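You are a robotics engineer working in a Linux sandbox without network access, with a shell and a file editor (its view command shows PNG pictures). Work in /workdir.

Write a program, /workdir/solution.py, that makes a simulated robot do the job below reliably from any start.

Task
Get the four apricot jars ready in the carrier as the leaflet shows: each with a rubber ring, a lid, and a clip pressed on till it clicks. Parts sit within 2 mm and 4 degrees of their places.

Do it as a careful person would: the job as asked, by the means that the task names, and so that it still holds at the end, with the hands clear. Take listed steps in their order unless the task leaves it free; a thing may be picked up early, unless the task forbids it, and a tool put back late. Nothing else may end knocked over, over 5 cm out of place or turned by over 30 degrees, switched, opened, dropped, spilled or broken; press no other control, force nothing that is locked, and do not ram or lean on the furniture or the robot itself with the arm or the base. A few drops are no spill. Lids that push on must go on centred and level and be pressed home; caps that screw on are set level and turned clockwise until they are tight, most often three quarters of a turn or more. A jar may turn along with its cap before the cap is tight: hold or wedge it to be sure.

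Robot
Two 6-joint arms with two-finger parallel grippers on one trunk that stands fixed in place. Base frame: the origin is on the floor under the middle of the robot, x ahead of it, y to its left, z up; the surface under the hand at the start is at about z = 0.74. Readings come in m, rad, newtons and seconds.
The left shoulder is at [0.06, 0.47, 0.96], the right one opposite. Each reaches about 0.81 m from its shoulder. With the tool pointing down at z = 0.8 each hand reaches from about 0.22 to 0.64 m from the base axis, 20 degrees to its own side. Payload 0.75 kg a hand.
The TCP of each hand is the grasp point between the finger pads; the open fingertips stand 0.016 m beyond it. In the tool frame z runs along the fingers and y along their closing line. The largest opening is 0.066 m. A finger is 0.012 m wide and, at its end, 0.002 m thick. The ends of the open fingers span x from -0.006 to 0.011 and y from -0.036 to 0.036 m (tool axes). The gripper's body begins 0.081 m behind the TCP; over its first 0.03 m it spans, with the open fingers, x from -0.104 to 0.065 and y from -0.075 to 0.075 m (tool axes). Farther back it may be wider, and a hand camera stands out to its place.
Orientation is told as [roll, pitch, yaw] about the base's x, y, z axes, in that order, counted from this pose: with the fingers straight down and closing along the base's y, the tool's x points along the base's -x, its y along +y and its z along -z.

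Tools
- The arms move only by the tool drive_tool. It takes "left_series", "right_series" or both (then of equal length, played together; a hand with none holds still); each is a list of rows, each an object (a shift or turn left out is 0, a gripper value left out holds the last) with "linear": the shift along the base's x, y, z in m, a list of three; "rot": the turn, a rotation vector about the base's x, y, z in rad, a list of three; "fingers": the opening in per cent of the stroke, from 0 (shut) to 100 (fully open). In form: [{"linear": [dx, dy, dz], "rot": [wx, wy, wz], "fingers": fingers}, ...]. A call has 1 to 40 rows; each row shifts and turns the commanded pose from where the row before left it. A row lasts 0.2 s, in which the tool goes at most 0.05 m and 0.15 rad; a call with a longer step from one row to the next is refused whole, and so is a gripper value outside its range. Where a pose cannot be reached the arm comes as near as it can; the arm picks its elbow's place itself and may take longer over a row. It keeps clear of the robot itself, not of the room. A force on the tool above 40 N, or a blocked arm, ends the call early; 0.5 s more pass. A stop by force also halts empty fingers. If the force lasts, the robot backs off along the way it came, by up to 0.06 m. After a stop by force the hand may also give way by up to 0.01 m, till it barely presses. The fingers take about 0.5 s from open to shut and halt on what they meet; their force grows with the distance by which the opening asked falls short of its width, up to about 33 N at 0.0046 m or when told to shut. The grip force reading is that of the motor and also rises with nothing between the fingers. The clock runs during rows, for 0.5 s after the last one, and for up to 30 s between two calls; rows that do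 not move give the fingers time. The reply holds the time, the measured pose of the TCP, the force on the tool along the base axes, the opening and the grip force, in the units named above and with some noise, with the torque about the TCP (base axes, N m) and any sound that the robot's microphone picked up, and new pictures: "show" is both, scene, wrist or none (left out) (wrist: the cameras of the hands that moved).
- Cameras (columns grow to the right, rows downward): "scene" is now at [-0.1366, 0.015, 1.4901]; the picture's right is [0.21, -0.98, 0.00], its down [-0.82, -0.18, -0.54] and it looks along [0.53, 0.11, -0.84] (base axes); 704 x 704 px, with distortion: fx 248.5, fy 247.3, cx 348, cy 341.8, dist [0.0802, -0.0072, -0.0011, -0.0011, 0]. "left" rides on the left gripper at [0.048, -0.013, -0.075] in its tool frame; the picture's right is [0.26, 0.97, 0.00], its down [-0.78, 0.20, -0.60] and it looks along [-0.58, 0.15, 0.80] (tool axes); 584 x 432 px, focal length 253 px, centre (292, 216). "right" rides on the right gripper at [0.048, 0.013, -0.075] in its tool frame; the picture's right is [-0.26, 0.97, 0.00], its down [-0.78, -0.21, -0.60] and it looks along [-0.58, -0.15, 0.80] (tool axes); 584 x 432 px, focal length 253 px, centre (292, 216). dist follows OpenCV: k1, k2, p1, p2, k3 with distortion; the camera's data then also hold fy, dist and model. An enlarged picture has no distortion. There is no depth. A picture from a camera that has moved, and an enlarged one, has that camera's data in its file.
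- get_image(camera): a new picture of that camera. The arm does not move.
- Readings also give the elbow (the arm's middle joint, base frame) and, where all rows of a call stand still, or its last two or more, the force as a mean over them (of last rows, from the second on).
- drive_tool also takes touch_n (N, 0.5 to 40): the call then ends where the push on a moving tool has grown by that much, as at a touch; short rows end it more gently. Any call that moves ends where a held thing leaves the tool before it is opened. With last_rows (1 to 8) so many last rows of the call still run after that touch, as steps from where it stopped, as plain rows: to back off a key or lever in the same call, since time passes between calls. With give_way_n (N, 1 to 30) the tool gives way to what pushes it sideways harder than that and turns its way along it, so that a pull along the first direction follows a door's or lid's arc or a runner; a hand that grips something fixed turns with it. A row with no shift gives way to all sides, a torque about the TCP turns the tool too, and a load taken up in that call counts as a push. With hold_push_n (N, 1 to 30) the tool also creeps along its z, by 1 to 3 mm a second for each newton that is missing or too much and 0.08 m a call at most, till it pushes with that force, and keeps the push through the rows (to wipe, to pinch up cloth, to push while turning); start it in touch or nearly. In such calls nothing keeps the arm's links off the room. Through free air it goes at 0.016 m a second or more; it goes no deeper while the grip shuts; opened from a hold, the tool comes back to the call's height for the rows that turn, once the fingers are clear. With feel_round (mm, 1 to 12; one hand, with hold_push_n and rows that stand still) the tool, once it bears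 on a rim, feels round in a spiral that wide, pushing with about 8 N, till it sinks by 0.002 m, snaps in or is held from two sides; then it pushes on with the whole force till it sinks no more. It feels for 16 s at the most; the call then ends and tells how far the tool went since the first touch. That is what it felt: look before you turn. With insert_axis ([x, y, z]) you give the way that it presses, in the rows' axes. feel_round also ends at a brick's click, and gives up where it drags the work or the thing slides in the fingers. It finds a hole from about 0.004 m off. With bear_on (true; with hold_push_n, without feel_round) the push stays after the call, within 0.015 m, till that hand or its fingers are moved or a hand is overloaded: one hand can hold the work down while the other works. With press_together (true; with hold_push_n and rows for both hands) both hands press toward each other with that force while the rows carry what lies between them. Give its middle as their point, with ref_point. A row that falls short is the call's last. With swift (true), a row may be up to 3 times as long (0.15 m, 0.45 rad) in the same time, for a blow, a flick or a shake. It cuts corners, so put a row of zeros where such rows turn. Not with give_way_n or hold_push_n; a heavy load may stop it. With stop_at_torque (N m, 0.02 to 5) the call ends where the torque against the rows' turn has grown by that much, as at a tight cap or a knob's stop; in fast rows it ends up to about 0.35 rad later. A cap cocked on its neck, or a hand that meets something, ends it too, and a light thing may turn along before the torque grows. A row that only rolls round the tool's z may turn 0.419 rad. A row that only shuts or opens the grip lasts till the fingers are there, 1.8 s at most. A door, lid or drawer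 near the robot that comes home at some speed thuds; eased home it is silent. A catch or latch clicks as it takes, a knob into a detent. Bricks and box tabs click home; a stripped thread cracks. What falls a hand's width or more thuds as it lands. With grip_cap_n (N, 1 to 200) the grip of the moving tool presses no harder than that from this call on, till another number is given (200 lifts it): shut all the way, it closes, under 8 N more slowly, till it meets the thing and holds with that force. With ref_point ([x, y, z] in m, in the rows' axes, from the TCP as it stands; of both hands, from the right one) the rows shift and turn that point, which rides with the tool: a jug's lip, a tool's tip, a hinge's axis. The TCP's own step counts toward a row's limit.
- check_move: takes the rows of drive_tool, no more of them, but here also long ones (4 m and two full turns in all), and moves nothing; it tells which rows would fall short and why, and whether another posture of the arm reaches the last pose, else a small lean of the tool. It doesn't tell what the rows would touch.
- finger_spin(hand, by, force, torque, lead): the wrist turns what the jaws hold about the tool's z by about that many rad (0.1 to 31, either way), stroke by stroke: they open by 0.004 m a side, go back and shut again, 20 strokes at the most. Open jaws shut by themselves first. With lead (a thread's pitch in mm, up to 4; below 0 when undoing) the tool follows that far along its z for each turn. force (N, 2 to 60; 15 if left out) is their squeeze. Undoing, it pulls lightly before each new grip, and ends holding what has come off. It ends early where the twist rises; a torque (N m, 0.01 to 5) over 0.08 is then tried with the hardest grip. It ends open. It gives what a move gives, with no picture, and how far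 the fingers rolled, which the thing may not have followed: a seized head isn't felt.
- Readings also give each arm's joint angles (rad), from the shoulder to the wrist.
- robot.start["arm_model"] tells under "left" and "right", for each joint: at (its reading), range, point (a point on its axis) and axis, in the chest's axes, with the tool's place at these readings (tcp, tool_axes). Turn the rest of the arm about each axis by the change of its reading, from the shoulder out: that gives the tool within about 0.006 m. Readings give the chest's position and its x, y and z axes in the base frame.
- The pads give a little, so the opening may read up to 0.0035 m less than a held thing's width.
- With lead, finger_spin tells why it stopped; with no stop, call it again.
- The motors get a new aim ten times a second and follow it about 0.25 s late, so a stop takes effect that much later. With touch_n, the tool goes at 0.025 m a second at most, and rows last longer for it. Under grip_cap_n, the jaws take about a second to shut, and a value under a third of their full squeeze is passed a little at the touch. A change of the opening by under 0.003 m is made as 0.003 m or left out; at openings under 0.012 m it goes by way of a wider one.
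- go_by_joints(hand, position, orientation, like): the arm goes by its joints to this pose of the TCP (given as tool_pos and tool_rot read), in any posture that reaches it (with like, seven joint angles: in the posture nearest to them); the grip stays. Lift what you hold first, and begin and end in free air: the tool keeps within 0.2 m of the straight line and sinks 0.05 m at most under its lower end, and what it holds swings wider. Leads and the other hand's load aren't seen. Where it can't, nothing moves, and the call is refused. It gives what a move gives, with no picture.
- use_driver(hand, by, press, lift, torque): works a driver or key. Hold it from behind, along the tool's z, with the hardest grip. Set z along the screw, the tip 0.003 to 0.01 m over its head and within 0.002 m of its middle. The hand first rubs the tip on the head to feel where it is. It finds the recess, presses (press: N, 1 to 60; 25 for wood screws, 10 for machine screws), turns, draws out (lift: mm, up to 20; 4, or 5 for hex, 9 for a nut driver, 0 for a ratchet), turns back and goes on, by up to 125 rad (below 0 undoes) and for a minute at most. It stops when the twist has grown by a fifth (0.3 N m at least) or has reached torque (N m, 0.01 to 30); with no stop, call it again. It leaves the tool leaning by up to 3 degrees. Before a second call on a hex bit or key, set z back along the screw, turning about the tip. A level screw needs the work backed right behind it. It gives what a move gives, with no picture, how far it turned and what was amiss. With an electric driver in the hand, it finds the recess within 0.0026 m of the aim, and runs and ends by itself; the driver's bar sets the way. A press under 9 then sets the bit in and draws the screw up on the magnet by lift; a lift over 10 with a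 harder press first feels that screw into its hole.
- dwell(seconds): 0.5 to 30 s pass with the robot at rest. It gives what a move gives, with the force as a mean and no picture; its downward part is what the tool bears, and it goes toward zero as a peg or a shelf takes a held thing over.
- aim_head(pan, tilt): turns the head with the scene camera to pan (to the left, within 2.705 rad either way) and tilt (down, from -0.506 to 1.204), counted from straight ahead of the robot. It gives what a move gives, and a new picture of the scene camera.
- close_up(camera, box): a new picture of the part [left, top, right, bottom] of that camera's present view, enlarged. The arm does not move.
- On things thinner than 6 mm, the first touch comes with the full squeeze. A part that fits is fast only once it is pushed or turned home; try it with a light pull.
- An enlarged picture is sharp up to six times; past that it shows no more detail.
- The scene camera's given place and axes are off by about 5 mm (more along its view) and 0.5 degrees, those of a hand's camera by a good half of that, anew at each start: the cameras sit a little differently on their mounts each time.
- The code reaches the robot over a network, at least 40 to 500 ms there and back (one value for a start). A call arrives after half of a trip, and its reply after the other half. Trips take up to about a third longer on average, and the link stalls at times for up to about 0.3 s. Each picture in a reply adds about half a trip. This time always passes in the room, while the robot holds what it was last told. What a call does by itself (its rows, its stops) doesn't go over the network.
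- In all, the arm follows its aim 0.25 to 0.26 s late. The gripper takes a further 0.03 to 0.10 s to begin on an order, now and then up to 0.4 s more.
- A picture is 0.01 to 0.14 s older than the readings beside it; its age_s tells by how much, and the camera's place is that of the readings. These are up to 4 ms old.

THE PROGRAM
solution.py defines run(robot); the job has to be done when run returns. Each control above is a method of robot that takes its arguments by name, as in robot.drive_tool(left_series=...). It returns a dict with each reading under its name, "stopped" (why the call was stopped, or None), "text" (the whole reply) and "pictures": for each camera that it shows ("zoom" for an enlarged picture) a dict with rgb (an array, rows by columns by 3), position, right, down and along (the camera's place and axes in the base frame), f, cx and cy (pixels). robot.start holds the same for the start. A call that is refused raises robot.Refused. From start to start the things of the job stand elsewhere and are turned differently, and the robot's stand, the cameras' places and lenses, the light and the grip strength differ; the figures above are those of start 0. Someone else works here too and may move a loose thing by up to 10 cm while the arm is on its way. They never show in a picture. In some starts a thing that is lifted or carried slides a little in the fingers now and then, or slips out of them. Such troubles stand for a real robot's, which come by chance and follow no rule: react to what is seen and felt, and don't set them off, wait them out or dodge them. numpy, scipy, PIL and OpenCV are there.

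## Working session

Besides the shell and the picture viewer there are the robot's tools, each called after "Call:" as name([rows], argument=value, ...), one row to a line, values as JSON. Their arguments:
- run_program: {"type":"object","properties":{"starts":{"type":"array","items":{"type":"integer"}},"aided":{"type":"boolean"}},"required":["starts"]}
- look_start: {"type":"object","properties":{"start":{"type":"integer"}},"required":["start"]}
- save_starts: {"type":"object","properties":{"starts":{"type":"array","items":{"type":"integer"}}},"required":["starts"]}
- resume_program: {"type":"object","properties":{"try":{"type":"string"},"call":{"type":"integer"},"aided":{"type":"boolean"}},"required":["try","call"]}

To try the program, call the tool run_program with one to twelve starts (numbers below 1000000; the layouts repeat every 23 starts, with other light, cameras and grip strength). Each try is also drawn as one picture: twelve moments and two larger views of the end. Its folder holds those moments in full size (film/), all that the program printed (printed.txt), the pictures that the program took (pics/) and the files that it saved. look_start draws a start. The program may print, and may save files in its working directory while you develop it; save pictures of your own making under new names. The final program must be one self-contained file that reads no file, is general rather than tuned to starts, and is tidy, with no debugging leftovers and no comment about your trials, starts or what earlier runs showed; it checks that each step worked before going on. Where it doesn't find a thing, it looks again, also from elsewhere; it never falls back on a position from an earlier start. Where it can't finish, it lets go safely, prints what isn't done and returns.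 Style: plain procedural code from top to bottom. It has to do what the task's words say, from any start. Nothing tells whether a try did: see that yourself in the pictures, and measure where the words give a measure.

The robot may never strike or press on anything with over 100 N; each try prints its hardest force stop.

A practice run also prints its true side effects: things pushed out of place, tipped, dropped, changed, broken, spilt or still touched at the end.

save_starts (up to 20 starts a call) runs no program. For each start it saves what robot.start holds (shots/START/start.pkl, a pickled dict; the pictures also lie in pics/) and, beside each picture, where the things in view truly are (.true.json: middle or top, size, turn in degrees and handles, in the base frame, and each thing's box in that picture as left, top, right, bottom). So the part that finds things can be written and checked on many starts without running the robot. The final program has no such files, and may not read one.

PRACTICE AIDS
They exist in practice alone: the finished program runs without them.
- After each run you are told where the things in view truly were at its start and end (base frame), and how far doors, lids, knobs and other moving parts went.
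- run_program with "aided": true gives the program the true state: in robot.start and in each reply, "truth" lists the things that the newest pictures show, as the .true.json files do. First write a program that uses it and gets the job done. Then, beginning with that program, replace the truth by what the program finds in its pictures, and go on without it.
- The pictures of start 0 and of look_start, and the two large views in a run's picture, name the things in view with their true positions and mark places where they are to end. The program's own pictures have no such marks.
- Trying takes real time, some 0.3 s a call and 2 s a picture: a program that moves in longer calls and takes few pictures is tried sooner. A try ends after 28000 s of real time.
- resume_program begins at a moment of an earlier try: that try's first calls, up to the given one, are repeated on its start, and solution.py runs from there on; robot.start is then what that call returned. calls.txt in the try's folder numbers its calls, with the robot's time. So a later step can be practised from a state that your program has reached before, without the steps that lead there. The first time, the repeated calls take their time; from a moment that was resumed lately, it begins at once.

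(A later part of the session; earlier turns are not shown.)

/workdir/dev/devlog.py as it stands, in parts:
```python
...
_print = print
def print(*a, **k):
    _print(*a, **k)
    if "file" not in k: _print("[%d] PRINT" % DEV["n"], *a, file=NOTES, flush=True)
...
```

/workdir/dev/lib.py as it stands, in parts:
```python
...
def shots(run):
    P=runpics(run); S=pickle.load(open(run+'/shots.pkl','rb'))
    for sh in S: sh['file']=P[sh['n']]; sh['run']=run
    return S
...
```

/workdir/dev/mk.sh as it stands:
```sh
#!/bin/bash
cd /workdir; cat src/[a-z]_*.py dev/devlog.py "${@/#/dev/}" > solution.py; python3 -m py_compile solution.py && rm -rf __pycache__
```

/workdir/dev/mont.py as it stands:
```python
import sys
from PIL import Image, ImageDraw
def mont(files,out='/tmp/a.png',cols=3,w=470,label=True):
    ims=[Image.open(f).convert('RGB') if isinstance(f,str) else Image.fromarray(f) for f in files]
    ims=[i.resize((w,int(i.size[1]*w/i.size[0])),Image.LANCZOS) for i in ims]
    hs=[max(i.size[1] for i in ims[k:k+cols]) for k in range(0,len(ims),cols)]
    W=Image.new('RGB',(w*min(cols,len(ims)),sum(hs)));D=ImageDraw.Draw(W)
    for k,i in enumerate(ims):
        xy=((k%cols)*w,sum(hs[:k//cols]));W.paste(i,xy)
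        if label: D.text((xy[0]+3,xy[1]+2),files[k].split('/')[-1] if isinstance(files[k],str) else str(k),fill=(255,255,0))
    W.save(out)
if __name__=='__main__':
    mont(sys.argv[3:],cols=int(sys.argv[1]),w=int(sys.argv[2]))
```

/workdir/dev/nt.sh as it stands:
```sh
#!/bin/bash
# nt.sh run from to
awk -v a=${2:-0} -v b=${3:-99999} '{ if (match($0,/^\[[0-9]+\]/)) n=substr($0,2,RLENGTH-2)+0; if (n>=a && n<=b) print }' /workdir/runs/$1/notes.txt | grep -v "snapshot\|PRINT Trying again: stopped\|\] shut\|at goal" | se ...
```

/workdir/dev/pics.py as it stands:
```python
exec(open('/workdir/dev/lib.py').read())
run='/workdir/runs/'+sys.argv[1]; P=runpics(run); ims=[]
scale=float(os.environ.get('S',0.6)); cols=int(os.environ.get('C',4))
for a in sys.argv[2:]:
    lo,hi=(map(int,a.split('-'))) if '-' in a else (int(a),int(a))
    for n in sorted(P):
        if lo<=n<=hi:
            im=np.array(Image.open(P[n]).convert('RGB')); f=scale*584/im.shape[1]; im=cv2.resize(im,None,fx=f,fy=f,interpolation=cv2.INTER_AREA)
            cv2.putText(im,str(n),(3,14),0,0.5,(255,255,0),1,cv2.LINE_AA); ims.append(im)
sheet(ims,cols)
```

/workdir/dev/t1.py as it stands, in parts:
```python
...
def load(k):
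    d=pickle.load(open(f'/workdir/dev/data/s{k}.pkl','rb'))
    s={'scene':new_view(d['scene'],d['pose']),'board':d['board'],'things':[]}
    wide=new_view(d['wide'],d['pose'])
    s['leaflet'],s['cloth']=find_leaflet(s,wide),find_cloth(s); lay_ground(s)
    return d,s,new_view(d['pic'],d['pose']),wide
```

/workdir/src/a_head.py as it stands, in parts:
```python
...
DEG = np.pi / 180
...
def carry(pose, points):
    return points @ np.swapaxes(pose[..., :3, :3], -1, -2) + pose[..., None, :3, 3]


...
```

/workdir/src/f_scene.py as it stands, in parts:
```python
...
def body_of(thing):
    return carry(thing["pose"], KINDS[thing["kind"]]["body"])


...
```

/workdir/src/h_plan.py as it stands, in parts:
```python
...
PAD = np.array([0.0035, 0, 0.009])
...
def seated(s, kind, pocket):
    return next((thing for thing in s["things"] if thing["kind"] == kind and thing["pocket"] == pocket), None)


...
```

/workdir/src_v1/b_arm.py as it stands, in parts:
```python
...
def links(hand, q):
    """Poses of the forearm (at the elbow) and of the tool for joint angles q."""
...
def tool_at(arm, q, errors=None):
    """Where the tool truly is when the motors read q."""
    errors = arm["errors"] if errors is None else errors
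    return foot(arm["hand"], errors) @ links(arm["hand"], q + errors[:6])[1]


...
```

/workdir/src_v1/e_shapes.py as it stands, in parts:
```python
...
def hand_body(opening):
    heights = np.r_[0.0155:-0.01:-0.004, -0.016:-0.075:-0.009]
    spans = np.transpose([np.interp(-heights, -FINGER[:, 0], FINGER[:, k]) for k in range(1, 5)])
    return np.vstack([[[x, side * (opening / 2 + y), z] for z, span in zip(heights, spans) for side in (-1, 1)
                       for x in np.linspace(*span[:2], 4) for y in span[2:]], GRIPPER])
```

```bash
cd /workdir; ls runs/031_start0/*.pkl | tr '\n' ' '; W=150 dev/nt.sh 031_start0 535 600 | grep -v "base jar\|board ("; cat > /tmp/f4.py <<'E'
import glob, pickle
exec(open('/workdir/dev/lib.py').read())
from scipy.spatial import cKDTree
run='/workdir/runs/031_start0'
st=sorted(int(f.split('_')[-1][:-4]) for f in glob.glob(run+'/state_*.pkl')); n0=max(n for n in st if n<549)
s=pickle.load(open(run+'/state_%d.pkl'%n0,'rb')); L=pickle.load(open(run+'/log.pkl','rb'))
lid=seated(s,'lid',3); tree=cKDTree(body_of(lid)); arm=s['left']
for d in L:
    if 546<=d['n']<=564 and 'time_s' in d:
        T=tool_at(arm,d['q']['left']); b=hand_body(d['left_opening']); dist=tree.query(carry(T,b))[0]; k=dist.argmin()
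        print(d['n'],len(d['kw'].get('left_series',[])),'tcp',np.round(T[:3,3],3),'z',np.round(T[:3,2],2),'x',np.round(T[:3,0],2),'dist %.1f'%(dist[k]*1000),np.round(b[k]*1000),np.round(d['left_wrist_force']),d.get('heard') or '')
E
python3 /tmp/f4.py
```

```text
runs/031_start0/log.pkl runs/031_start0/shots.pkl runs/031_start0/state_117.pkl runs/031_start0/state_142.pkl runs/031_start0/state_187.pkl runs/031_start0/state_212.pkl runs/031_start0/state_240.pkl runs/031_start0/state_269.pkl runs/031_start0/state_299.pkl runs/031_start0/state_331.pkl runs/031_start0/state_358.pkl runs/031_start0/state_390.pkl runs/031_start0/state_418.pkl runs/031_start0/state_444.pkl runs/031_start0/state_473.pkl runs/031_start0/state_530.pkl runs/031_start0/state_584.pkl runs/031_start0/state_618.pkl runs/031_start0/state_70.pkl runs/031_start0/views.pkl [536] see clip 0.76 moved (0.8 1.0 -1.0) err (0.1 0.6 -0.2) tilt 90/90 
[536] PLAN clip 2 @-101,360,6 t90 left 6 0 tilt 15 cost 2.7 seat
[539] see clip 0.73 moved (0.1 0.1 -0.0) err (0.2 0.7 -0.2) tilt 90/90 
[549] hold clip 0.69 (-0.7 0.7 0.1 3.9 2.7 0.8) err (0.4 -0.2 -0.7) tilt 0/1 
[549] base lid 0.88 46 (0.1 -0.1 -0.2) err (-0.1 -0.6 -0.1) tilt 0/0 
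[558] TEXT heard: snap
[558] press 22 (-0.6 1.0 -2.6) F [ 3. -3. 20.] open 61.2
[563] see clip 0.63 moved (0.2 1.5 -0.6) err (0.4 0.1 -0.7) tilt 2/0 
[563] base lid 0.96 49 (-0.5 2.4 0.2) err (0.4 -0.2 0.3) tilt 0/0 
[563] SEAT clip 2 (0.6 -0.1 -0.6) angle 2.2 jar (-1.4 1.7) TRUE (-1.0 1.0 0.1) tilt 0 yaw 90 jar (-1.0 1.0 0.0) tilt 0 yaw -30
[571] base lid 0.57 39 (-0.2 0.3 -0.0) err (0.4 0.0 0.0) tilt 0/0 
[579] landed 7 (-0.3 0.4 -0.9)
[579] recentred (1.4 -2.0 0.0) (0.3 -0.4 0.0)
[584] see clip 0.71 moved (0.6 -0.0 0.4) err (0.1 -0.3 -0.3) tilt 0/0 
[584] base lid 0.92 46 (0.7 -0.1 0.2) err (0.3 0.4 0.2) tilt 0/0 
[584] SEAT clip 2 (0.7 -0.5 -0.2) angle 0.9 jar (0.4 0.3) TRUE (1.0 0.0 0.1) tilt 0 yaw 89 jar (1.0 0.0 0.0) tilt 0 yaw -30
[590] see clip 0.65 moved (0.7 -1.1 -1.9) err (-0.1 0.1 -1.1) tilt 123/123 
[590] PLAN clip 3 @-120,151,3 t123 left 6 0 tilt 48 cost 3.8 seat
[593] see clip 0.75 moved (-0.2 0.0 0.7) err (-0.2 0.1 -0.4) tilt 123/123 
546 6 tcp [0.442 0.389 0.807] z [ 0.24 -0.1  -0.96] x [-0.89  0.38 -0.27] dist 228.9 [-25. -79. -70.] [-2. -0. -1.] 
547 30 tcp [ 0.485 -0.015  0.893] z [ 0.97  0.01 -0.25] x [ 0.25 -0.    0.97] dist 39.8 [ -9. -40.  -8.] [-2.  4.  0.] 
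548 4 tcp [ 0.485 -0.017  0.886] z [ 0.97  0.   -0.25] x [0.25 0.   0.97] dist 36.0 [ -9. -40.  -8.] [ 0.  0. -1.] 
550 3 tcp [ 0.485 -0.017  0.887] z [ 0.97  0.   -0.26] x [0.26 0.   0.97] dist 36.1 [ -9. -40.  -8.] [ 1. -1. -1.] 
551 5 tcp [ 0.485 -0.016  0.867] z [ 0.97 -0.   -0.26] x [0.26 0.   0.97] dist 29.1 [ -9. -40.  -8.] [ 2. -6. -2.] 
552 4 tcp [ 0.485 -0.016  0.856] z [ 0.97 -0.   -0.26] x [0.26 0.   0.97] dist 27.2 [ -8. -39.  -5.] [ 3. -3. -2.] 
553 2 tcp [ 0.485 -0.017  0.856] z [ 0.97 -0.   -0.26] x [0.26 0.   0.97] dist 27.2 [ -2. -40.  -8.] [ 4. -5.  2.] 
554 2 tcp [ 0.485 -0.017  0.856] z [ 0.97 -0.   -0.26] x [ 0.26 -0.    0.97] dist 27.2 [ -2. -40.  -8.] [ 2. -7.  4.] 
555 3 tcp [ 0.485 -0.016  0.856] z [ 0.96 -0.   -0.26] x [ 0.26 -0.    0.96] dist 27.0 [ -2. -40.  -8.] [ 3. -7.  8.] 
556 3 tcp [ 0.485 -0.016  0.855] z [ 0.96 -0.   -0.27] x [ 0.27 -0.    0.96] dist 26.7 [ -2. -40.  -8.] [ 1.  2. 15.] 
557 3 tcp [ 0.484 -0.016  0.855] z [ 0.96 -0.   -0.28] x [0.28 0.   0.96] dist 26.8 [ -2. -40.  -8.] [ 3. -5. 17.] 
558 3 tcp [ 0.484 -0.016  0.854] z [ 0.96 -0.   -0.28] x [0.28 0.   0.96] dist 26.5 [ -2. -40.  -8.] [ 3. -3. 20.] snap
559 8 tcp [ 0.485 -0.016  0.855] z [ 0.96 -0.   -0.28] x [0.28 0.   0.96] dist 26.5 [ -2. -40.  -8.] [ 1. -2. -2.] 
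560 2 tcp [ 0.485 -0.016  0.855] z [ 0.96 -0.   -0.28] x [0.28 0.   0.96] dist 24.4 [ -1. -41.  -5.] [ 1. -2. -2.] 
561 6 tcp [ 0.485 -0.016  0.897] z [ 0.96 -0.01 -0.28] x [0.28 0.01 0.96] dist 40.3 [ -9. -43.  -8.] [ 3. -7. -0.] 
562 7 tcp [ 0.425 -0.02   0.92 ] z [ 0.71  0.03 -0.71] x [0.71 0.02 0.71] dist 78.2 [ -2. -35.  16.] [-1.  3. -2.] 
564 26 tcp [0.261 0.535 1.083] z [ 0.15  0.08 -0.99] x [-0.95 -0.26 -0.16] dist 504.3 [ -2. -35.  16.] [ 2. -0.  2.] 
```

```bash
cd /workdir; cat > /tmp/f5.py <<'E'
import pickle, numpy as np
S=pickle.load(open('/workdir/runs/031_start0/shots.pkl','rb'))
for sh in S:
    if 520<=sh['n']<=596: print(sh['n'],sh['kind'],[(np.round(t['centre'],3).tolist(),round(t['tilt'])) for t in sh['truth'] if 'lid' in t['name'] and t['centre'][0]<0.54 and t['centre'][1]>0.02])
E
python3 /tmp/f5.py; tail -3 runs/031_start0/printed.txt; S=0.6 C=4 python3 dev/pics.py 031_start0 530 534 549 563 571 584 588 590
```

```text
530 clip [([0.496, 0.07, 0.854], 0)]
530 base lid [([0.496, 0.07, 0.854], 0)]
536 clip [([0.496, 0.07, 0.854], 0)]
539 clip [([0.496, 0.07, 0.854], 0)]
549 clip [([0.496, 0.07, 0.854], 0)]
549 base lid [([0.496, 0.07, 0.854], 0)]
563 clip []
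563 base lid []
571 base lid []
584 clip []
584 base lid []
590 clip []
593 clip []
DONE
calls 619 pictures 156 real 1283 s cpu 58 s rss 248 MB
```

View /tmp/a.png

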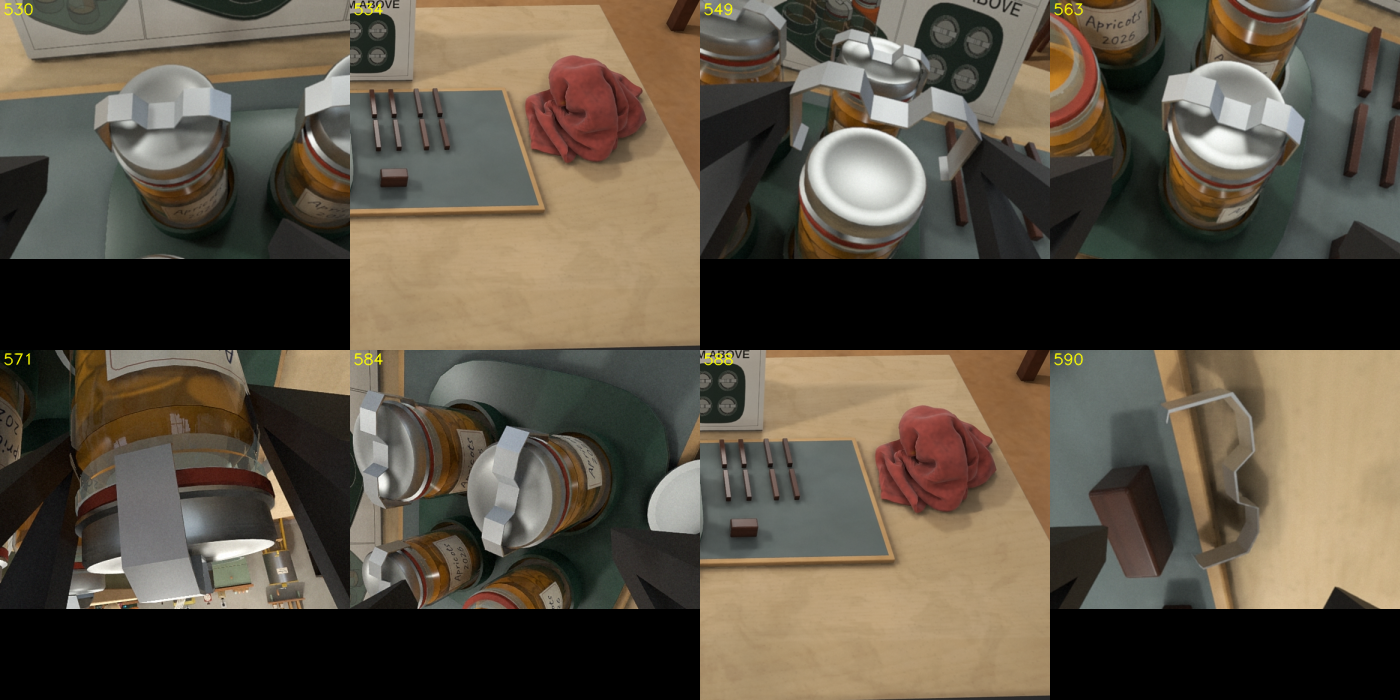

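```bash
cd /workdir; cat > /tmp/f5.py <<'E'
import pickle, numpy as np
S=pickle.load(open('/workdir/runs/031_start0/shots.pkl','rb'))
for sh in S:
    if 530<=sh['n']<=620: print(sh['n'],sh['kind'],[(np.round(t['centre'],3).tolist(),round(t['tilt'])) for t in sh['truth'] if 'lid' in t['name'] and t['centre'][0]<0.54])
E
python3 /tmp/f5.py; grep -n "" runs/031_start0/calls.txt | sed -n 546,564p | cut -c1-80 | tr '\n' ';'; ls runs/031_start0/film runs/031_start0/pics | tail -32 | tr '\n' ' '
```

```text
530 clip [([0.496, 0.07, 0.854], 0), ([0.495, -0.02, 0.854], 0)]
530 base lid [([0.496, 0.07, 0.854], 0), ([0.495, -0.02, 0.854], 0)]
536 clip [([0.496, 0.07, 0.854], 0), ([0.495, -0.02, 0.854], 0)]
539 clip [([0.496, 0.07, 0.854], 0), ([0.495, -0.02, 0.854], 0)]
549 clip [([0.496, 0.07, 0.854], 0), ([0.495, -0.02, 0.854], 0)]
549 base lid [([0.496, 0.07, 0.854], 0), ([0.495, -0.02, 0.854], 0)]
563 clip [([0.415, -0.027, 0.755], 158), ([0.494, -0.018, 0.854], 0)]
563 base lid [([0.415, -0.027, 0.755], 158), ([0.494, -0.018, 0.854], 0)]
571 base lid [([0.415, -0.027, 0.755], 158), ([0.494, -0.018, 0.854], 0)]
584 clip [([0.414, -0.027, 0.755], 159), ([0.496, -0.02, 0.854], 0)]
584 base lid [([0.414, -0.027, 0.755], 159), ([0.496, -0.02, 0.854], 0)]
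590 clip [([0.414, -0.027, 0.755], 159), ([0.496, -0.02, 0.854], 0)]
593 clip [([0.414, -0.027, 0.755], 159), ([0.496, -0.02, 0.854], 0)]
603 clip [([0.414, -0.027, 0.755], 159), ([0.496, -0.02, 0.854], 0)]
603 base lid [([0.414, -0.027, 0.755], 159), ([0.496, -0.02, 0.854], 0)]
618 clip [([0.414, -0.027, 0.755], 159), ([0.496, -0.019, 0.854], 0)]
618 base lid [([0.414, -0.027, 0.755], 159), ([0.496, -0.019, 0.854], 0)]
546:546 943.9 s drive_tool;547:547 950.6 s drive_tool;548:548 952.0 s drive_tool;549:549 952.1 s close_up;550:550 953.5 s drive_tool;551:551 955.1 s drive_tool;552:552 956.5 s drive_tool;553:553 957.5 s drive_tool;554:554 958.5 s drive_tool;555:555 959.6 s drive_tool;556:556 960.8 s drive_tool;557:557 962.0 s drive_tool;558:558 963.2 s drive_tool;559:559 965.4 s drive_tool;560:560 966.4 s drive_tool;561:561 968.2 s drive_tool;562:562 970.3 s drive_tool;563:563 970.4 s close_up;564:564 978.1 s drive_tool;582_zoom.json 582_zoom.png 583_zoom.json 583_zoom.png 584_zoom.json 584_zoom.png 586_zoom.json 586_zoom.png 590_zoom.json 590_zoom.png 600_zoom.json 600_zoom.png 614_zoom.json 614_zoom.png 623_zoom.json 623_zoom.png 636_zoom.json 636_zoom.png 638_zoom.json 638_zoom.png 639_zoom.json 639_zoom.png 640_zoom.json 640_zoom.png 642_zoom.json 642_zoom.png 645_zoom.json 645_zoom.png 656_zoom.json 656_zoom.png 671_zoom.json 671_zoom.png 
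```

```bash
cd /workdir; cat > dev/w2.py <<'E'
def experiment(robot):
    L = pickle.load(open("/workdir/runs/031_start0/log.pkl", "rb"))
    def lids(r):
        T = r.get("truth") or []; T = T["things"] if isinstance(T, dict) else T
        return [(np.round(t["centre"], 3).tolist(), round(t["tilt"])) for t in T if "lid" in t["name"] and t["centre"][0] < 0.54]
    _print(lids(robot.get_image(camera="left")))
    for d in L[549:562]:
        r = getattr(robot, d["call"])(**d["kw"])
        _print(d["n"], r["time_s"], r.get("heard"), lids(robot.get_image(camera="left")))
E
bash dev/mk.sh w2.py
```

```text
(no output)
```

Call:
resume_program(try="031_start0", call=549, aided=true)

```text
start 0: the program ran to its end; ended at 972 s after 27 calls; force stops 0; side effects: none; picture: runs/034_start0/film.png
truly, at the start (base frame, m): jar carrier middle [0.54, 0.025, 0.764], turned -90.0 degrees; apricot jar middle [0.615, 0.225, 0.798], turned -90.0 degrees; rubber ring middle [0.645, -0.14, 0.761], turned -90.0 degrees; tin lid middle [0.694, -0.31, 0.752], turned 29.0 degrees; apricot jar middle [0.622, 0.484, 0.768], turned -4.0 degrees; rubber ring middle [0.645, -0.215, 0.761], turned -90.0 degrees; tin lid middle [0.573, -0.305, 0.754], turned -90.0 degrees; apricot jar middle [0.525, 0.225, 0.798], turned -90.0 degrees; rubber ring middle [0.573, -0.14, 0.761], turned -90.0 degrees; tin lid middle [0.497, -0.305, 0.754], turned -90.0 degrees; apricot jar middle [0.521, 0.347, 0.798], turned -167.0 degrees; rubber ring middle [0.573, -0.215, 0.761], turned -90.0 degrees; tin lid middle [0.497, -0.225, 0.754], turned -90.0 degrees; spring clip middle [0.42, 0.176, 0.753], turned -91.0 degrees; spring clip middle [0.455, 0.26, 0.767], turned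 -90.0 degrees; spring clip middle [0.439, 0.385, 0.755], turned -113.0 degrees
truly, at the end (base frame, m): jar carrier middle [0.54, 0.025, 0.764], turned -90.0 degrees; apricot jar middle [0.494, -0.019, 0.806], turned -30.0 degrees; rubber ring middle [0.495, 0.071, 0.847], turned -89.0 degrees; tin lid middle [0.585, -0.019, 0.854], turned 89.0 degrees; apricot jar middle [0.495, 0.071, 0.806], turned -79.0 degrees; rubber ring middle [0.584, 0.071, 0.847], turned -3.0 degrees; tin lid middle [0.496, 0.07, 0.854], turned -2.0 degrees; apricot jar middle [0.584, 0.071, 0.806], turned -60.0 degrees; rubber ring middle [0.494, -0.019, 0.847], turned -146.0 degrees; tin lid middle [0.585, 0.071, 0.854], turned -135.0 degrees; apricot jar middle [0.585, -0.019, 0.806], turned -92.0 degrees; rubber ring middle [0.585, -0.019, 0.847], turned -151.0 degrees; tin lid middle [0.494, -0.018, 0.854], turned -3.0 degrees; spring clip middle [0.42, 0.176, 0.753], turned -91.0 degrees; spring clip middle [0.584, 0.071, 0.854], turned 90.0 degrees; spring clip middle [0.494, -0.019, 0.854], turned 90.0 degrees
[([0.496, 0.07, 0.854], 0), ([0.495, -0.02, 0.854], 0)]
550 953.5 None [([0.496, 0.07, 0.854], 0), ([0.495, -0.02, 0.854], 0)]
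551 955.2 None [([0.496, 0.07, 0.854], 0), ([0.495, -0.02, 0.854], 0)]
552 956.7 None [([0.496, 0.07, 0.854], 0), ([0.495, -0.018, 0.854], 0)]
553 957.9 None [([0.496, 0.07, 0.854], 0), ([0.495, -0.018, 0.854], 0)]
554 959.0 None [([0.496, 0.07, 0.854], 0), ([0.495, -0.018, 0.854], 0)]
555 960.2 None [([0.496, 0.07, 0.854], 0), ([0.495, -0.018, 0.854], 0)]
556 961.5 None [([0.496, 0.07, 0.854], 0), ([0.495, -0.018, 0.854], 0)]
557 962.8 None [([0.496, 0.07, 0.854], 0), ([0.495, -0.018, 0.854], 0)]
558 964.1 snap [([0.496, 0.07, 0.854], 0), ([0.494, -0.018, 0.854], 0)]
559 966.5 None [([0.496, 0.07, 0.854], 0), ([0.494, -0.018, 0.854], 0)]
560 967.8 None [([0.496, 0.07, 0.854], 0), ([0.494, -0.018, 0.854], 0)]
561 969.7 None [([0.496, 0.07, 0.854], 0), ([0.494, -0.018, 0.854], 0)]
562 971.9 None [([0.496, 0.07, 0.854], 0), ([0.494, -0.018, 0.854], 0)]
calls 0 pictures 0 real 1023 s cpu 1 s rss 92 MB
```

```bash
cd /workdir; cat > dev/w2.py <<'E'
def experiment(robot):
    L = pickle.load(open("/workdir/runs/031_start0/log.pkl", "rb"))
    def lids(r):
        T = r.get("truth") or []; T = T["things"] if isinstance(T, dict) else T
        return [(np.round(t["centre"], 3).tolist(), round(t["tilt"])) for t in T if "lid" in t["name"] and t["centre"][0] < 0.54]
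    for d in L[549:563]:
        r = getattr(robot, d["call"])(**d["kw"])
        _print(d["n"], r.get("time_s"), d.get("time_s"), r.get("left_tool_pos"), d.get("left_tool_pos"), r.get("heard"), lids(r))
E
bash dev/mk.sh w2.py
```

```text
(no output)
```

Call:
resume_program(try="031_start0", call=549, aided=true)

```text
start 0: the program ran to its end; ended at 970 s after 14 calls; force stops 0; side effects: none; picture: runs/035_start0/film.png
truly, at the start (base frame, m): jar carrier middle [0.54, 0.025, 0.764], turned -90.0 degrees; apricot jar middle [0.615, 0.225, 0.798], turned -90.0 degrees; rubber ring middle [0.645, -0.14, 0.761], turned -90.0 degrees; tin lid middle [0.694, -0.31, 0.752], turned 29.0 degrees; apricot jar middle [0.622, 0.484, 0.768], turned -4.0 degrees; rubber ring middle [0.645, -0.215, 0.761], turned -90.0 degrees; tin lid middle [0.573, -0.305, 0.754], turned -90.0 degrees; apricot jar middle [0.525, 0.225, 0.798], turned -90.0 degrees; rubber ring middle [0.573, -0.14, 0.761], turned -90.0 degrees; tin lid middle [0.497, -0.305, 0.754], turned -90.0 degrees; apricot jar middle [0.521, 0.347, 0.798], turned -167.0 degrees; rubber ring middle [0.573, -0.215, 0.761], turned -90.0 degrees; tin lid middle [0.497, -0.225, 0.754], turned -90.0 degrees; spring clip middle [0.42, 0.176, 0.753], turned -91.0 degrees; spring clip middle [0.455, 0.26, 0.767], turned -90.0 degrees; spring clip middle [0.439, 0.385, 0.755], turned -113.0 degrees
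truly, at the end (base frame, m): jar carrier middle [0.54, 0.025, 0.764], turned -90.0 degrees; apricot jar middle [0.494, -0.019, 0.806], turned -30.0 degrees; rubber ring middle [0.495, 0.071, 0.847], turned -89.0 degrees; tin lid middle [0.585, -0.019, 0.854], turned 89.0 degrees; apricot jar middle [0.495, 0.071, 0.806], turned -79.0 degrees; rubber ring middle [0.584, 0.071, 0.847], turned -3.0 degrees; tin lid middle [0.496, 0.07, 0.854], turned -2.0 degrees; apricot jar middle [0.584, 0.071, 0.806], turned -60.0 degrees; rubber ring middle [0.494, -0.019, 0.847], turned -145.0 degrees; tin lid middle [0.585, 0.07, 0.854], turned -135.0 degrees; apricot jar middle [0.585, -0.019, 0.806], turned -92.0 degrees; rubber ring middle [0.585, -0.019, 0.847], turned -151.0 degrees; tin lid middle [0.494, -0.019, 0.854], turned -3.0 degrees; spring clip middle [0.42, 0.176, 0.753], turned -91.0 degrees; spring clip middle [0.584, 0.071, 0.854], turned 90.0 degrees; spring clip middle [0.494, -0.019, 0.854], turned 90.0 degrees
550 953.4 953.5 [0.4848, -0.0121, 0.8831] [0.4848, -0.0123, 0.8834] None [([0.496, 0.07, 0.854], 0), ([0.495, -0.02, 0.854], 0)]
551 955.0 955.1 [0.4845, -0.0126, 0.8643] [0.4845, -0.0119, 0.8637] None [([0.496, 0.07, 0.854], 0), ([0.495, -0.02, 0.854], 0)]
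552 956.3 956.5 [0.4845, -0.0114, 0.8526] [0.4846, -0.0118, 0.8525] None [([0.496, 0.07, 0.854], 0), ([0.494, -0.019, 0.854], 0)]
553 957.4 957.5 [0.4844, -0.0113, 0.8523] [0.4846, -0.0119, 0.8522] None [([0.496, 0.07, 0.854], 0), ([0.494, -0.019, 0.854], 0)]
554 958.3 958.5 [0.4842, -0.0116, 0.8518] [0.4847, -0.012, 0.8521] None [([0.496, 0.07, 0.854], 0), ([0.494, -0.019, 0.854], 0)]
555 959.5 959.6 [0.484, -0.0115, 0.8517] [0.4844, -0.0117, 0.852] None [([0.496, 0.07, 0.854], 0), ([0.494, -0.019, 0.854], 0)]
556 960.7 960.8 [0.4838, -0.0112, 0.8515] [0.484, -0.0114, 0.8515] None [([0.496, 0.07, 0.854], 0), ([0.494, -0.019, 0.854], 0)]
557 961.9 962.0 [0.4839, -0.0112, 0.8514] [0.4837, -0.0114, 0.8512] None [([0.496, 0.07, 0.854], 0), ([0.494, -0.019, 0.854], 0)]
558 963.1 963.2 [0.484, -0.0113, 0.8505] [0.4837, -0.0112, 0.8508] snap [([0.496, 0.07, 0.854], 0), ([0.493, -0.019, 0.854], 0)]
559 965.3 965.4 [0.484, -0.0112, 0.8509] [0.4839, -0.0112, 0.8511] None [([0.496, 0.07, 0.854], 0), ([0.493, -0.019, 0.854], 0)]
560 966.3 966.4 [0.484, -0.0111, 0.851] [0.4839, -0.0112, 0.8512] None [([0.496, 0.07, 0.854], 0), ([0.494, -0.019, 0.854], 0)]
561 968.1 968.2 [0.4844, -0.0114, 0.8932] [0.4841, -0.0114, 0.893] None [([0.496, 0.07, 0.854], 0), ([0.494, -0.019, 0.854], 0)]
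562 970.1 970.3 [0.4222, -0.0198, 0.9186] [0.4216, -0.0196, 0.9177] None [([0.496, 0.07, 0.854], 0), ([0.494, -0.019, 0.854], 0)]
563 None None None None None [([0.496, 0.07, 0.854], 0), ([0.494, -0.019, 0.854], 0)]
calls 0 pictures 0 real 39 s cpu 1 s rss 93 MB
```

```bash
cd /workdir; grep -c "out of reach" runs/031_*/notes.txt | tr '\n' ' '; grep -h "out of reach" runs/031_*/notes.txt | cut -c1-190 | head -8; W=130 dev/nt.sh 031_start9 495 520; W=170 dev/nt.sh 031_start9 705 822 | grep -v landed; W=170 dev/nt.sh 031_start9 972 1060
```

```text
runs/031_start0/notes.txt:0 runs/031_start1/notes.txt:0 runs/031_start16/notes.txt:0 runs/031_start2/notes.txt:0 runs/031_start20/notes.txt:0 runs/031_start21/notes.txt:1 runs/031_start8/notes.txt:0 runs/031_start9/notes.txt:0 [98] TEXT right hand out of reach, approached as far as the arm can: row 6 (row 6: joint 2 at its end (1 is at the shoulder); short by 0.016 m and 0.017 rad)
[495] see ring 0.93 moved (-1.0 0.4 1.2) err (-0.3 0.4 -0.7) tilt 0/0 
[495] PLAN ring 1 @34,-165,11 t0 right 2 17 tilt 28 cost 3.2 @-182,-124,-8 t0
[498] see ring 0.55 moved (-1.1 -0.0 -0.3) err (-1.5 0.4 -1.0) tilt 11/0 
[498] PRINT Trying again: the ring has moved
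[505] see ring 0.92 moved (1.0 0.0 0.2) err (-0.4 0.4 -0.8) tilt 1/0 
[505] PLAN ring 1 @34,-165,11 t1 right 2 17 tilt 28 cost 3.2 @-182,-124,-8 t0
[508] see ring 0.44 moved (-1.3 0.2 -0.5) err (-1.7 0.6 -1.3) tilt 15/0 
[508] PRINT Trying again: the ring has moved
[515] see ring 0.92 moved (0.9 -0.2 0.6) err (-0.8 0.4 -0.7) tilt 1/0 
[515] PLAN ring 1 @33,-165,11 t1 right 2 23 tilt 28 cost 3.2 @-182,-124,-8 t0
[518] see ring 0.65 moved (0.3 -0.4 -0.6) err (-0.5 -0.0 -1.2) tilt 6/0 
[705] see lid 0.44 moved (-0.6 0.8 0.2) err (-1.1 1.8 -0.0) tilt 0/13 
[705] PLAN lid 0 @-129,-265,2 t0 left 0 10 tilt 38 cost 1.1 seat
[708] see lid 0.73 moved (1.3 0.8 0.9) err (0.2 2.5 0.9) tilt 8/13 
[720] hold lid 0.78 (-0.4 -0.2 1.0 81.6 -52.6 63.8) err (1.2 0.7 -1.1) tilt 7/6 
[720] base jar 0.50 5 (-1.9 2.7 0.0) err (-0.4 2.3 0.0) tilt 0/0 
[738] see lid 0.95 moved (1.5 1.4 -0.0) err (0.8 0.1 0.2) tilt 0/0 
[738] SEAT lid 0 (1.5 1.4 -0.0) angle 0.0 jar (0.4 -0.3) TRUE (1.0 1.0 -0.2) tilt 0 yaw -41 jar (-0.0 0.0 0.0) tilt 0 yaw 143
[738] PRINT Trying again: the lid is off centre
[744] see lid 0.90 moved (-0.4 -0.4 -0.2) err (0.4 -0.3 -0.1) tilt 0/0 
[744] PLAN lid 0 @46,-44,105 t0 left 6 14 tilt 30 cost 1.3 seat
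[747] see lid 0.80 moved (0.1 0.1 -0.3) err (0.6 -0.2 -0.4) tilt 0/0 
[756] hold lid 0.82 (-0.2 0.4 -0.0 2.0 2.2 -1.2) err (0.9 0.4 -0.0) tilt 0/0 
[756] base jar 0.70 66 (1.2 1.3 -0.4) err (0.7 -0.1 -0.4) tilt 0/0 
[766] see lid 0.93 moved (1.3 1.8 -0.1) err (0.6 0.6 0.1) tilt 0/0 
[766] SEAT lid 0 (0.4 0.9 -0.1) angle 0.0 jar (1.7 1.0) TRUE (1.0 1.0 -0.2) tilt 0 yaw 4 jar (1.0 1.0 0.0) tilt 0 yaw 143
[776] base lid 0.90 27 (-0.0 0.7 -0.2) err (0.6 0.3 -0.0) tilt 0/0 
[782] recentred (-1.7 0.0 0.0) (0.3 0.3 0.0)
[787] see lid 0.95 moved (1.1 1.6 -0.2) err (0.7 -0.1 -0.0) tilt 0/0 
[787] SEAT lid 0 (0.9 2.2 -0.2) angle 0.0 jar (-0.3 -0.3) TRUE (-0.0 2.0 -0.2) tilt 0 yaw 5 jar (-0.0 1.0 0.0) tilt 0 yaw 143
[787] PRINT Trying again: the lid is off centre
[793] see lid 0.89 moved (0.3 -0.2 0.0) err (1.1 -0.3 -0.0) tilt 0/0 
[793] PLAN lid 0 @46,-43,105 t0 left 6 15 tilt 30 cost 1.3 seat
[796] see lid 0.87 moved (-0.5 -0.1 -0.1) err (0.6 -0.3 -0.1) tilt 0/0 
[804] hold lid 0.82 (-0.9 0.5 0.1 2.0 0.9 -1.2) err (0.5 -0.1 -0.5) tilt 0/0 
[804] base jar 0.62 61 (0.3 1.7 -0.4) err (-0.0 -0.6 -0.4) tilt 0/0 
[817] see lid 0.94 moved (0.4 1.5 -0.1) err (1.2 0.2 0.1) tilt 0/0 
[817] SEAT lid 0 (0.2 0.3 -0.1) angle 0.0 jar (-0.0 1.4) TRUE (-1.0 1.0 -0.2) tilt 0 yaw 32 jar (-1.0 1.0 0.0) tilt 0 yaw 142
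[972] see clip 0.62 moved (2.4 0.3 -1.1) err (3.7 1.4 -0.8) tilt 90/90 
[972] PLAN clip 0 @-72,274,5 t90 left 14 1 tilt 45 cost 1.1 seat
[975] see clip 0.71 moved (-0.1 0.0 0.3) err (3.6 1.5 -0.5) tilt 90/90 
[983] hold clip 0.65 (-0.9 0.7 0.3 5.8 -9.4 -1.9) err (0.7 0.3 -1.0) tilt 1/0 
[983] base lid 0.86 51 (-0.1 0.1 -0.0) err (1.1 0.4 0.1) tilt 0/0 
[996] press 22 (-2.8 0.9 -5.5) F [ 6. -6. 22.] open 61.1
[997] press 26 (-3.0 1.0 -5.6) F [ 8. -8. 26.] open 61.1
[1002] see clip 0.70 moved (-3.5 1.2 -0.8) err (1.6 0.2 -0.9) tilt 0/0 
[1002] base lid 1.00 49 (-0.0 -0.4 0.0) err (1.0 -0.0 0.2) tilt 0/0 
[1002] SEAT clip 0 (-3.4 1.4 -0.8) angle 0.4 jar (-0.2 1.1) TRUE (-5.0 2.0 0.1) tilt 0 yaw 91 jar (-1.0 1.0 0.0) tilt 0 yaw 142
[1018] NOT LANDED (0.9 -0.6 4.8) F [-4.  3.  8.] open 0.0
[1022] see clip 0.69 moved (-0.3 -1.4 0.2) err (1.2 -0.2 -0.7) tilt 0/0 
[1022] base lid 0.96 47 (-0.0 -0.9 0.0) err (1.0 0.0 0.2) tilt 0/0 
[1022] BAD SEAT clip 0 (3.7 0.6) 6.395839962026769 TRUE (-5.0 1.0 0.1) tilt 0 yaw 84
[1022] PRINT Trying again: the clip does not sit right
[1028] see clip 0.69 moved (-0.0 0.1 0.1) err (1.2 -0.0 -0.6) tilt 0/0 
[1028] PLAN clip 0 @41,-44,104 t0 left 9 0 tilt 30 cost 3.8 seat
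[1031] see clip 0.67 moved (0.1 -0.3 -0.7) err (1.2 -0.3 -1.4) tilt 0/0 
[1042] hold clip 0.56 (-1.2 0.8 -0.8 -0.8 -0.5 0.2) err (1.0 0.0 -1.7) tilt 0/1 
[1042] base lid 0.96 27 (-0.4 1.5 0.0) err (0.7 0.5 0.1) tilt 0/0 
[1052] press 22 (-1.3 1.0 -2.7) F [-2.  2. 18.] open 61.3
[1053] TEXT heard: snap
[1053] press 26 (-0.6 0.2 -3.6) F [10. -8. 23.] open 61.3
[1058] see clip 0.67 moved (0.2 1.6 -0.2) err (0.1 -0.3 -0.3) tilt 0/0 
[1058] base lid 0.96 49 (0.5 2.3 0.2) err (-0.5 0.3 0.3) tilt 0/0 
[1058] SEAT clip 0 (-0.2 0.0 -0.2) angle 0.5 jar (0.3 2.5) TRUE (-0.0 2.0 0.1) tilt 0 yaw 91 jar (-0.0 2.0 0.0) tilt 0 yaw 140
```

```bash
cd /workdir; cat > /tmp/f6.py <<'E'
import glob, pickle
exec(open('/workdir/dev/lib.py').read())
np.set_printoptions(precision=1,suppress=True,linewidth=220)
for run in sorted(glob.glob('/workdir/runs/031_*')):
    L=pickle.load(open(run+'/log.pkl','rb')); D={d['n']:d for d in L}
    S=pickle.load(open(run+'/shots.pkl','rb'))
    ends=[int(l[1:l.index(']')]) for l in open(run+'/notes.txt') if 'at goal' in l]
    for n in ends:
        d=D[n]; h='left' if 'left_series' in d['kw'] else 'right'
        if d['load'][h]!='clip' or d[h+'_tool_pos'][2]<0.84: continue
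        T0=links(h,d['q'][h])[1]; u=np.array([np.cos(d['q'][h][0]),np.sin(d['q'][h][0]),0]); v=np.cross(Z,u)
        out=[]; k=n+1
        while D[k]['load'][h]=='clip' and not any('fingers' in r for r in D[k]['kw'][h+'_series']):
            e=D[k]; T=links(h,e['q'][h])[1]; p=(carry(T,PAD)-carry(T0,PAD))[0]*1000
            out.append('%.1f,%.1f,%.1f|%.0f%s'%(p@u,p@v,p[2],e[h+'_wrist_force'][2],'*' if e.get('heard') else '')); k+=1
        print(run[-7:],n,h[0],'lean %.0f az-rel %.0f q'%(np.arccos(-T0[2,2])/DEG,np.arctan2(T0[:3,2]@v,T0[:3,2]@u)/DEG),np.round(d['q'][h][[2,3,4]],1),' '.join(out))
E
python3 /tmp/f6.py
```

```text
_start0 462 r lean 52 az-rel -52 q [ 0.8 -0.9  0.9] -0.4,-0.1,-10.6|-1 -0.5,0.3,-11.1|2 -0.7,0.3,-12.0|4 -0.6,0.2,-12.3|9 -1.0,0.2,-12.6|14 -1.0,0.1,-13.2|18* -0.8,0.4,-13.2|-1
_start0 501 l lean 29 az-rel 44 q [0.7 0.4 1.1] 0.6,0.6,-8.1|-1 1.3,0.5,-7.9|2 0.8,-0.0,-10.5|5 0.7,-0.2,-10.8|10 0.3,-0.2,-10.9|12 0.3,-0.2,-11.8|15* 0.3,-0.2,-11.3|-4
_start0 551 l lean 73 az-rel 65 q [1.1 1.5 1.1] 0.0,0.1,-11.2|-2 0.3,0.1,-11.5|2 0.4,0.1,-11.6|4 -0.0,-0.0,-11.7|8 -0.7,-0.3,-12.2|15 -0.7,-0.5,-12.7|17 -0.9,-0.4,-13.1|20* -0.8,-0.3,-12.8|-2
_start0 607 l lean 70 az-rel 62 q [1.6 1.6 1. ] 0.4,-0.0,-9.2|0 -0.3,0.2,-10.0|2 -1.1,-0.1,-12.0|6 -0.9,-0.2,-12.1|8 -1.1,-0.5,-12.4|13 -1.3,-0.6,-13.3|16* -0.9,-0.5,-13.1|-2
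start16 447 r lean 61 az-rel -49 q [ 1.2 -1.4  0.7] 1.9,-0.1,-3.5|3 2.1,-0.0,-3.6|7 1.9,-0.3,-3.6|9 1.5,-0.3,-4.7|13 1.2,-0.4,-5.4|17 0.9,-0.7,-5.6|21 -2.7,0.2,-17.5|21 -3.0,0.2,-17.7|26 -3.1,0.4,-17.2|-0
start16 508 r lean 48 az-rel -46 q [ 1.1 -0.9  0.8] -1.0,-0.3,-12.4|-1 -1.1,-0.8,-12.5|0 -1.2,-0.8,-12.8|4 -0.9,-0.5,-12.8|10 -1.0,-0.4,-12.8|14 -1.3,-0.3,-13.0|17 -1.6,-0.8,-13.9|20* -1.4,-0.7,-13.7|-2
start16 544 l lean 63 az-rel 52 q [0.9 1.2 0.8] 0.2,-0.2,-9.4|0 0.0,-0.5,-10.0|2 -0.6,-0.3,-11.6|4 -0.5,-0.2,-11.9|8 -0.3,-0.3,-12.1|14 -0.6,-0.5,-12.5|18 -0.7,-0.5,-12.5|21 -0.7,-0.3,-13.2|27* -0.6,-0.1,-13.0|-1
start16 617 r lean 47 az-rel -55 q [ 1.4 -1.   0.8] 0.1,-0.6,-12.1|-1 -0.8,-0.3,-13.2|2 -0.7,-0.2,-13.6|6 -0.8,-0.2,-13.7|9 -1.1,-0.2,-13.7|13 -1.3,-0.2,-13.7|16 -1.9,-0.9,-14.3|20* -2.1,-1.0,-14.2|-1
start16 698 l lean 62 az-rel 59 q [1.3 1.3 0.9] 0.2,-0.5,-10.9|-0 0.0,-0.4,-11.5|1 -0.7,-0.3,-11.9|4 -0.3,-0.4,-12.1|10 -0.4,-0.5,-12.2|14 -0.2,-0.5,-13.2|18* -0.2,-0.1,-13.1|-1
_start8 714 l lean 58 az-rel 55 q [0.6 1.  0.9] 1.5,2.1,-5.7|1 -0.8,0.7,-12.9|2 -0.8,1.0,-13.2|5 -0.7,0.9,-13.4|9 -0.2,0.6,-13.9|14 -0.3,0.8,-14.4|17* -0.4,1.1,-14.1|-1
_start8 799 l lean 45 az-rel 47 q [1.1 0.8 0.8] 0.8,0.6,-10.9|-1 0.6,0.3,-11.3|2 0.2,0.7,-11.8|6 0.1,0.5,-11.8|10 0.0,0.4,-11.9|14 -0.2,0.0,-12.0|17 -0.5,-0.0,-12.6|20* -0.8,-0.1,-12.3|-2
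_start8 870 r lean 44 az-rel -57 q [ 1.2 -0.8  0.9] 0.2,-0.7,-7.8|0 1.4,0.5,-7.8|2 0.3,0.8,-11.0|4 0.2,1.0,-11.3|9 0.1,1.2,-11.4|13 -0.8,1.7,-13.1|17 -0.9,1.7,-13.3|23 -1.0,1.9,-13.4|27 -0.2,2.3,-11.2|-1
_start8 1004 l lean 44 az-rel 55 q [1.4 0.9 0.8] 1.5,-0.2,-8.9|0 -0.4,-0.2,-10.9|1 -1.1,-0.4,-12.2|5 -1.2,-0.4,-12.4|8 -1.3,-0.0,-13.3|11* -1.4,-0.0,-13.2|-2
_start9 989 l lean 44 az-rel 46 q [1.1 0.8 0.8] 1.6,-0.2,-4.4|4 1.8,-0.0,-4.4|7 2.1,-0.1,-4.5|12 1.4,0.3,-4.7|14 1.1,0.2,-5.2|18 -0.3,0.6,-6.1|21 -3.1,-1.4,-17.1|22 -3.3,-1.4,-17.2|26 -4.2,-1.8,-16.3|-0
_start9 1045 l lean 30 az-rel 41 q [0.9 0.4 1. ] -0.1,0.1,-11.9|-1 -0.4,-0.1,-13.7|1 -0.5,-0.1,-13.8|5 -0.7,0.2,-14.1|9 -0.7,0.2,-14.2|12 -1.7,-0.3,-14.5|17 -2.2,-0.5,-14.5|18 -1.1,-0.5,-15.4|23* -1.1,-0.5,-14.9|-3
_start9 1136 l lean 46 az-rel 41 q [1.5 1.  0.6] 0.2,-0.7,-10.1|-1 0.9,-0.1,-9.3|2 0.1,-1.0,-10.9|3 -0.3,-0.9,-11.8|9 -0.4,-0.8,-11.9|12 -0.5,-0.9,-12.0|16 -0.7,-0.9,-12.2|20 -0.6,-1.0,-12.2|24 -0.3,-1.0,-11.5|-1
_start9 1216 l lean 15 az-rel 27 q [0.9 0.1 1.2] 1.4,0.3,-9.4|0 -0.5,0.3,-12.4|1 -0.9,0.2,-12.5|4 -1.0,0.3,-12.6|6 -1.0,0.3,-12.8|12 -0.7,0.3,-12.8|18 -0.9,0.4,-12.9|21 -0.9,0.3,-13.1|24 -0.6,0.3,-12.3|-1
_start9 1354 l lean 52 az-rel 62 q [1.5 1.1 0.9] -0.5,-0.0,-10.7|-2 0.1,0.4,-10.3|1 -1.0,0.1,-11.5|4 -0.9,0.4,-12.1|9 -1.1,0.4,-12.4|12 -1.7,0.6,-13.1|16* -1.6,1.0,-12.9|-3
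_start9 1451 l lean 44 az-rel 47 q [1.8 1.1 0.6] 0.1,-0.3,-11.2|-1 -0.4,0.0,-11.3|1 -2.3,-0.3,-13.5|3 -2.1,-0.5,-13.8|7 -2.1,-0.8,-13.9|11 -1.9,-1.1,-14.9|14* -2.0,-1.3,-14.6|-2
```

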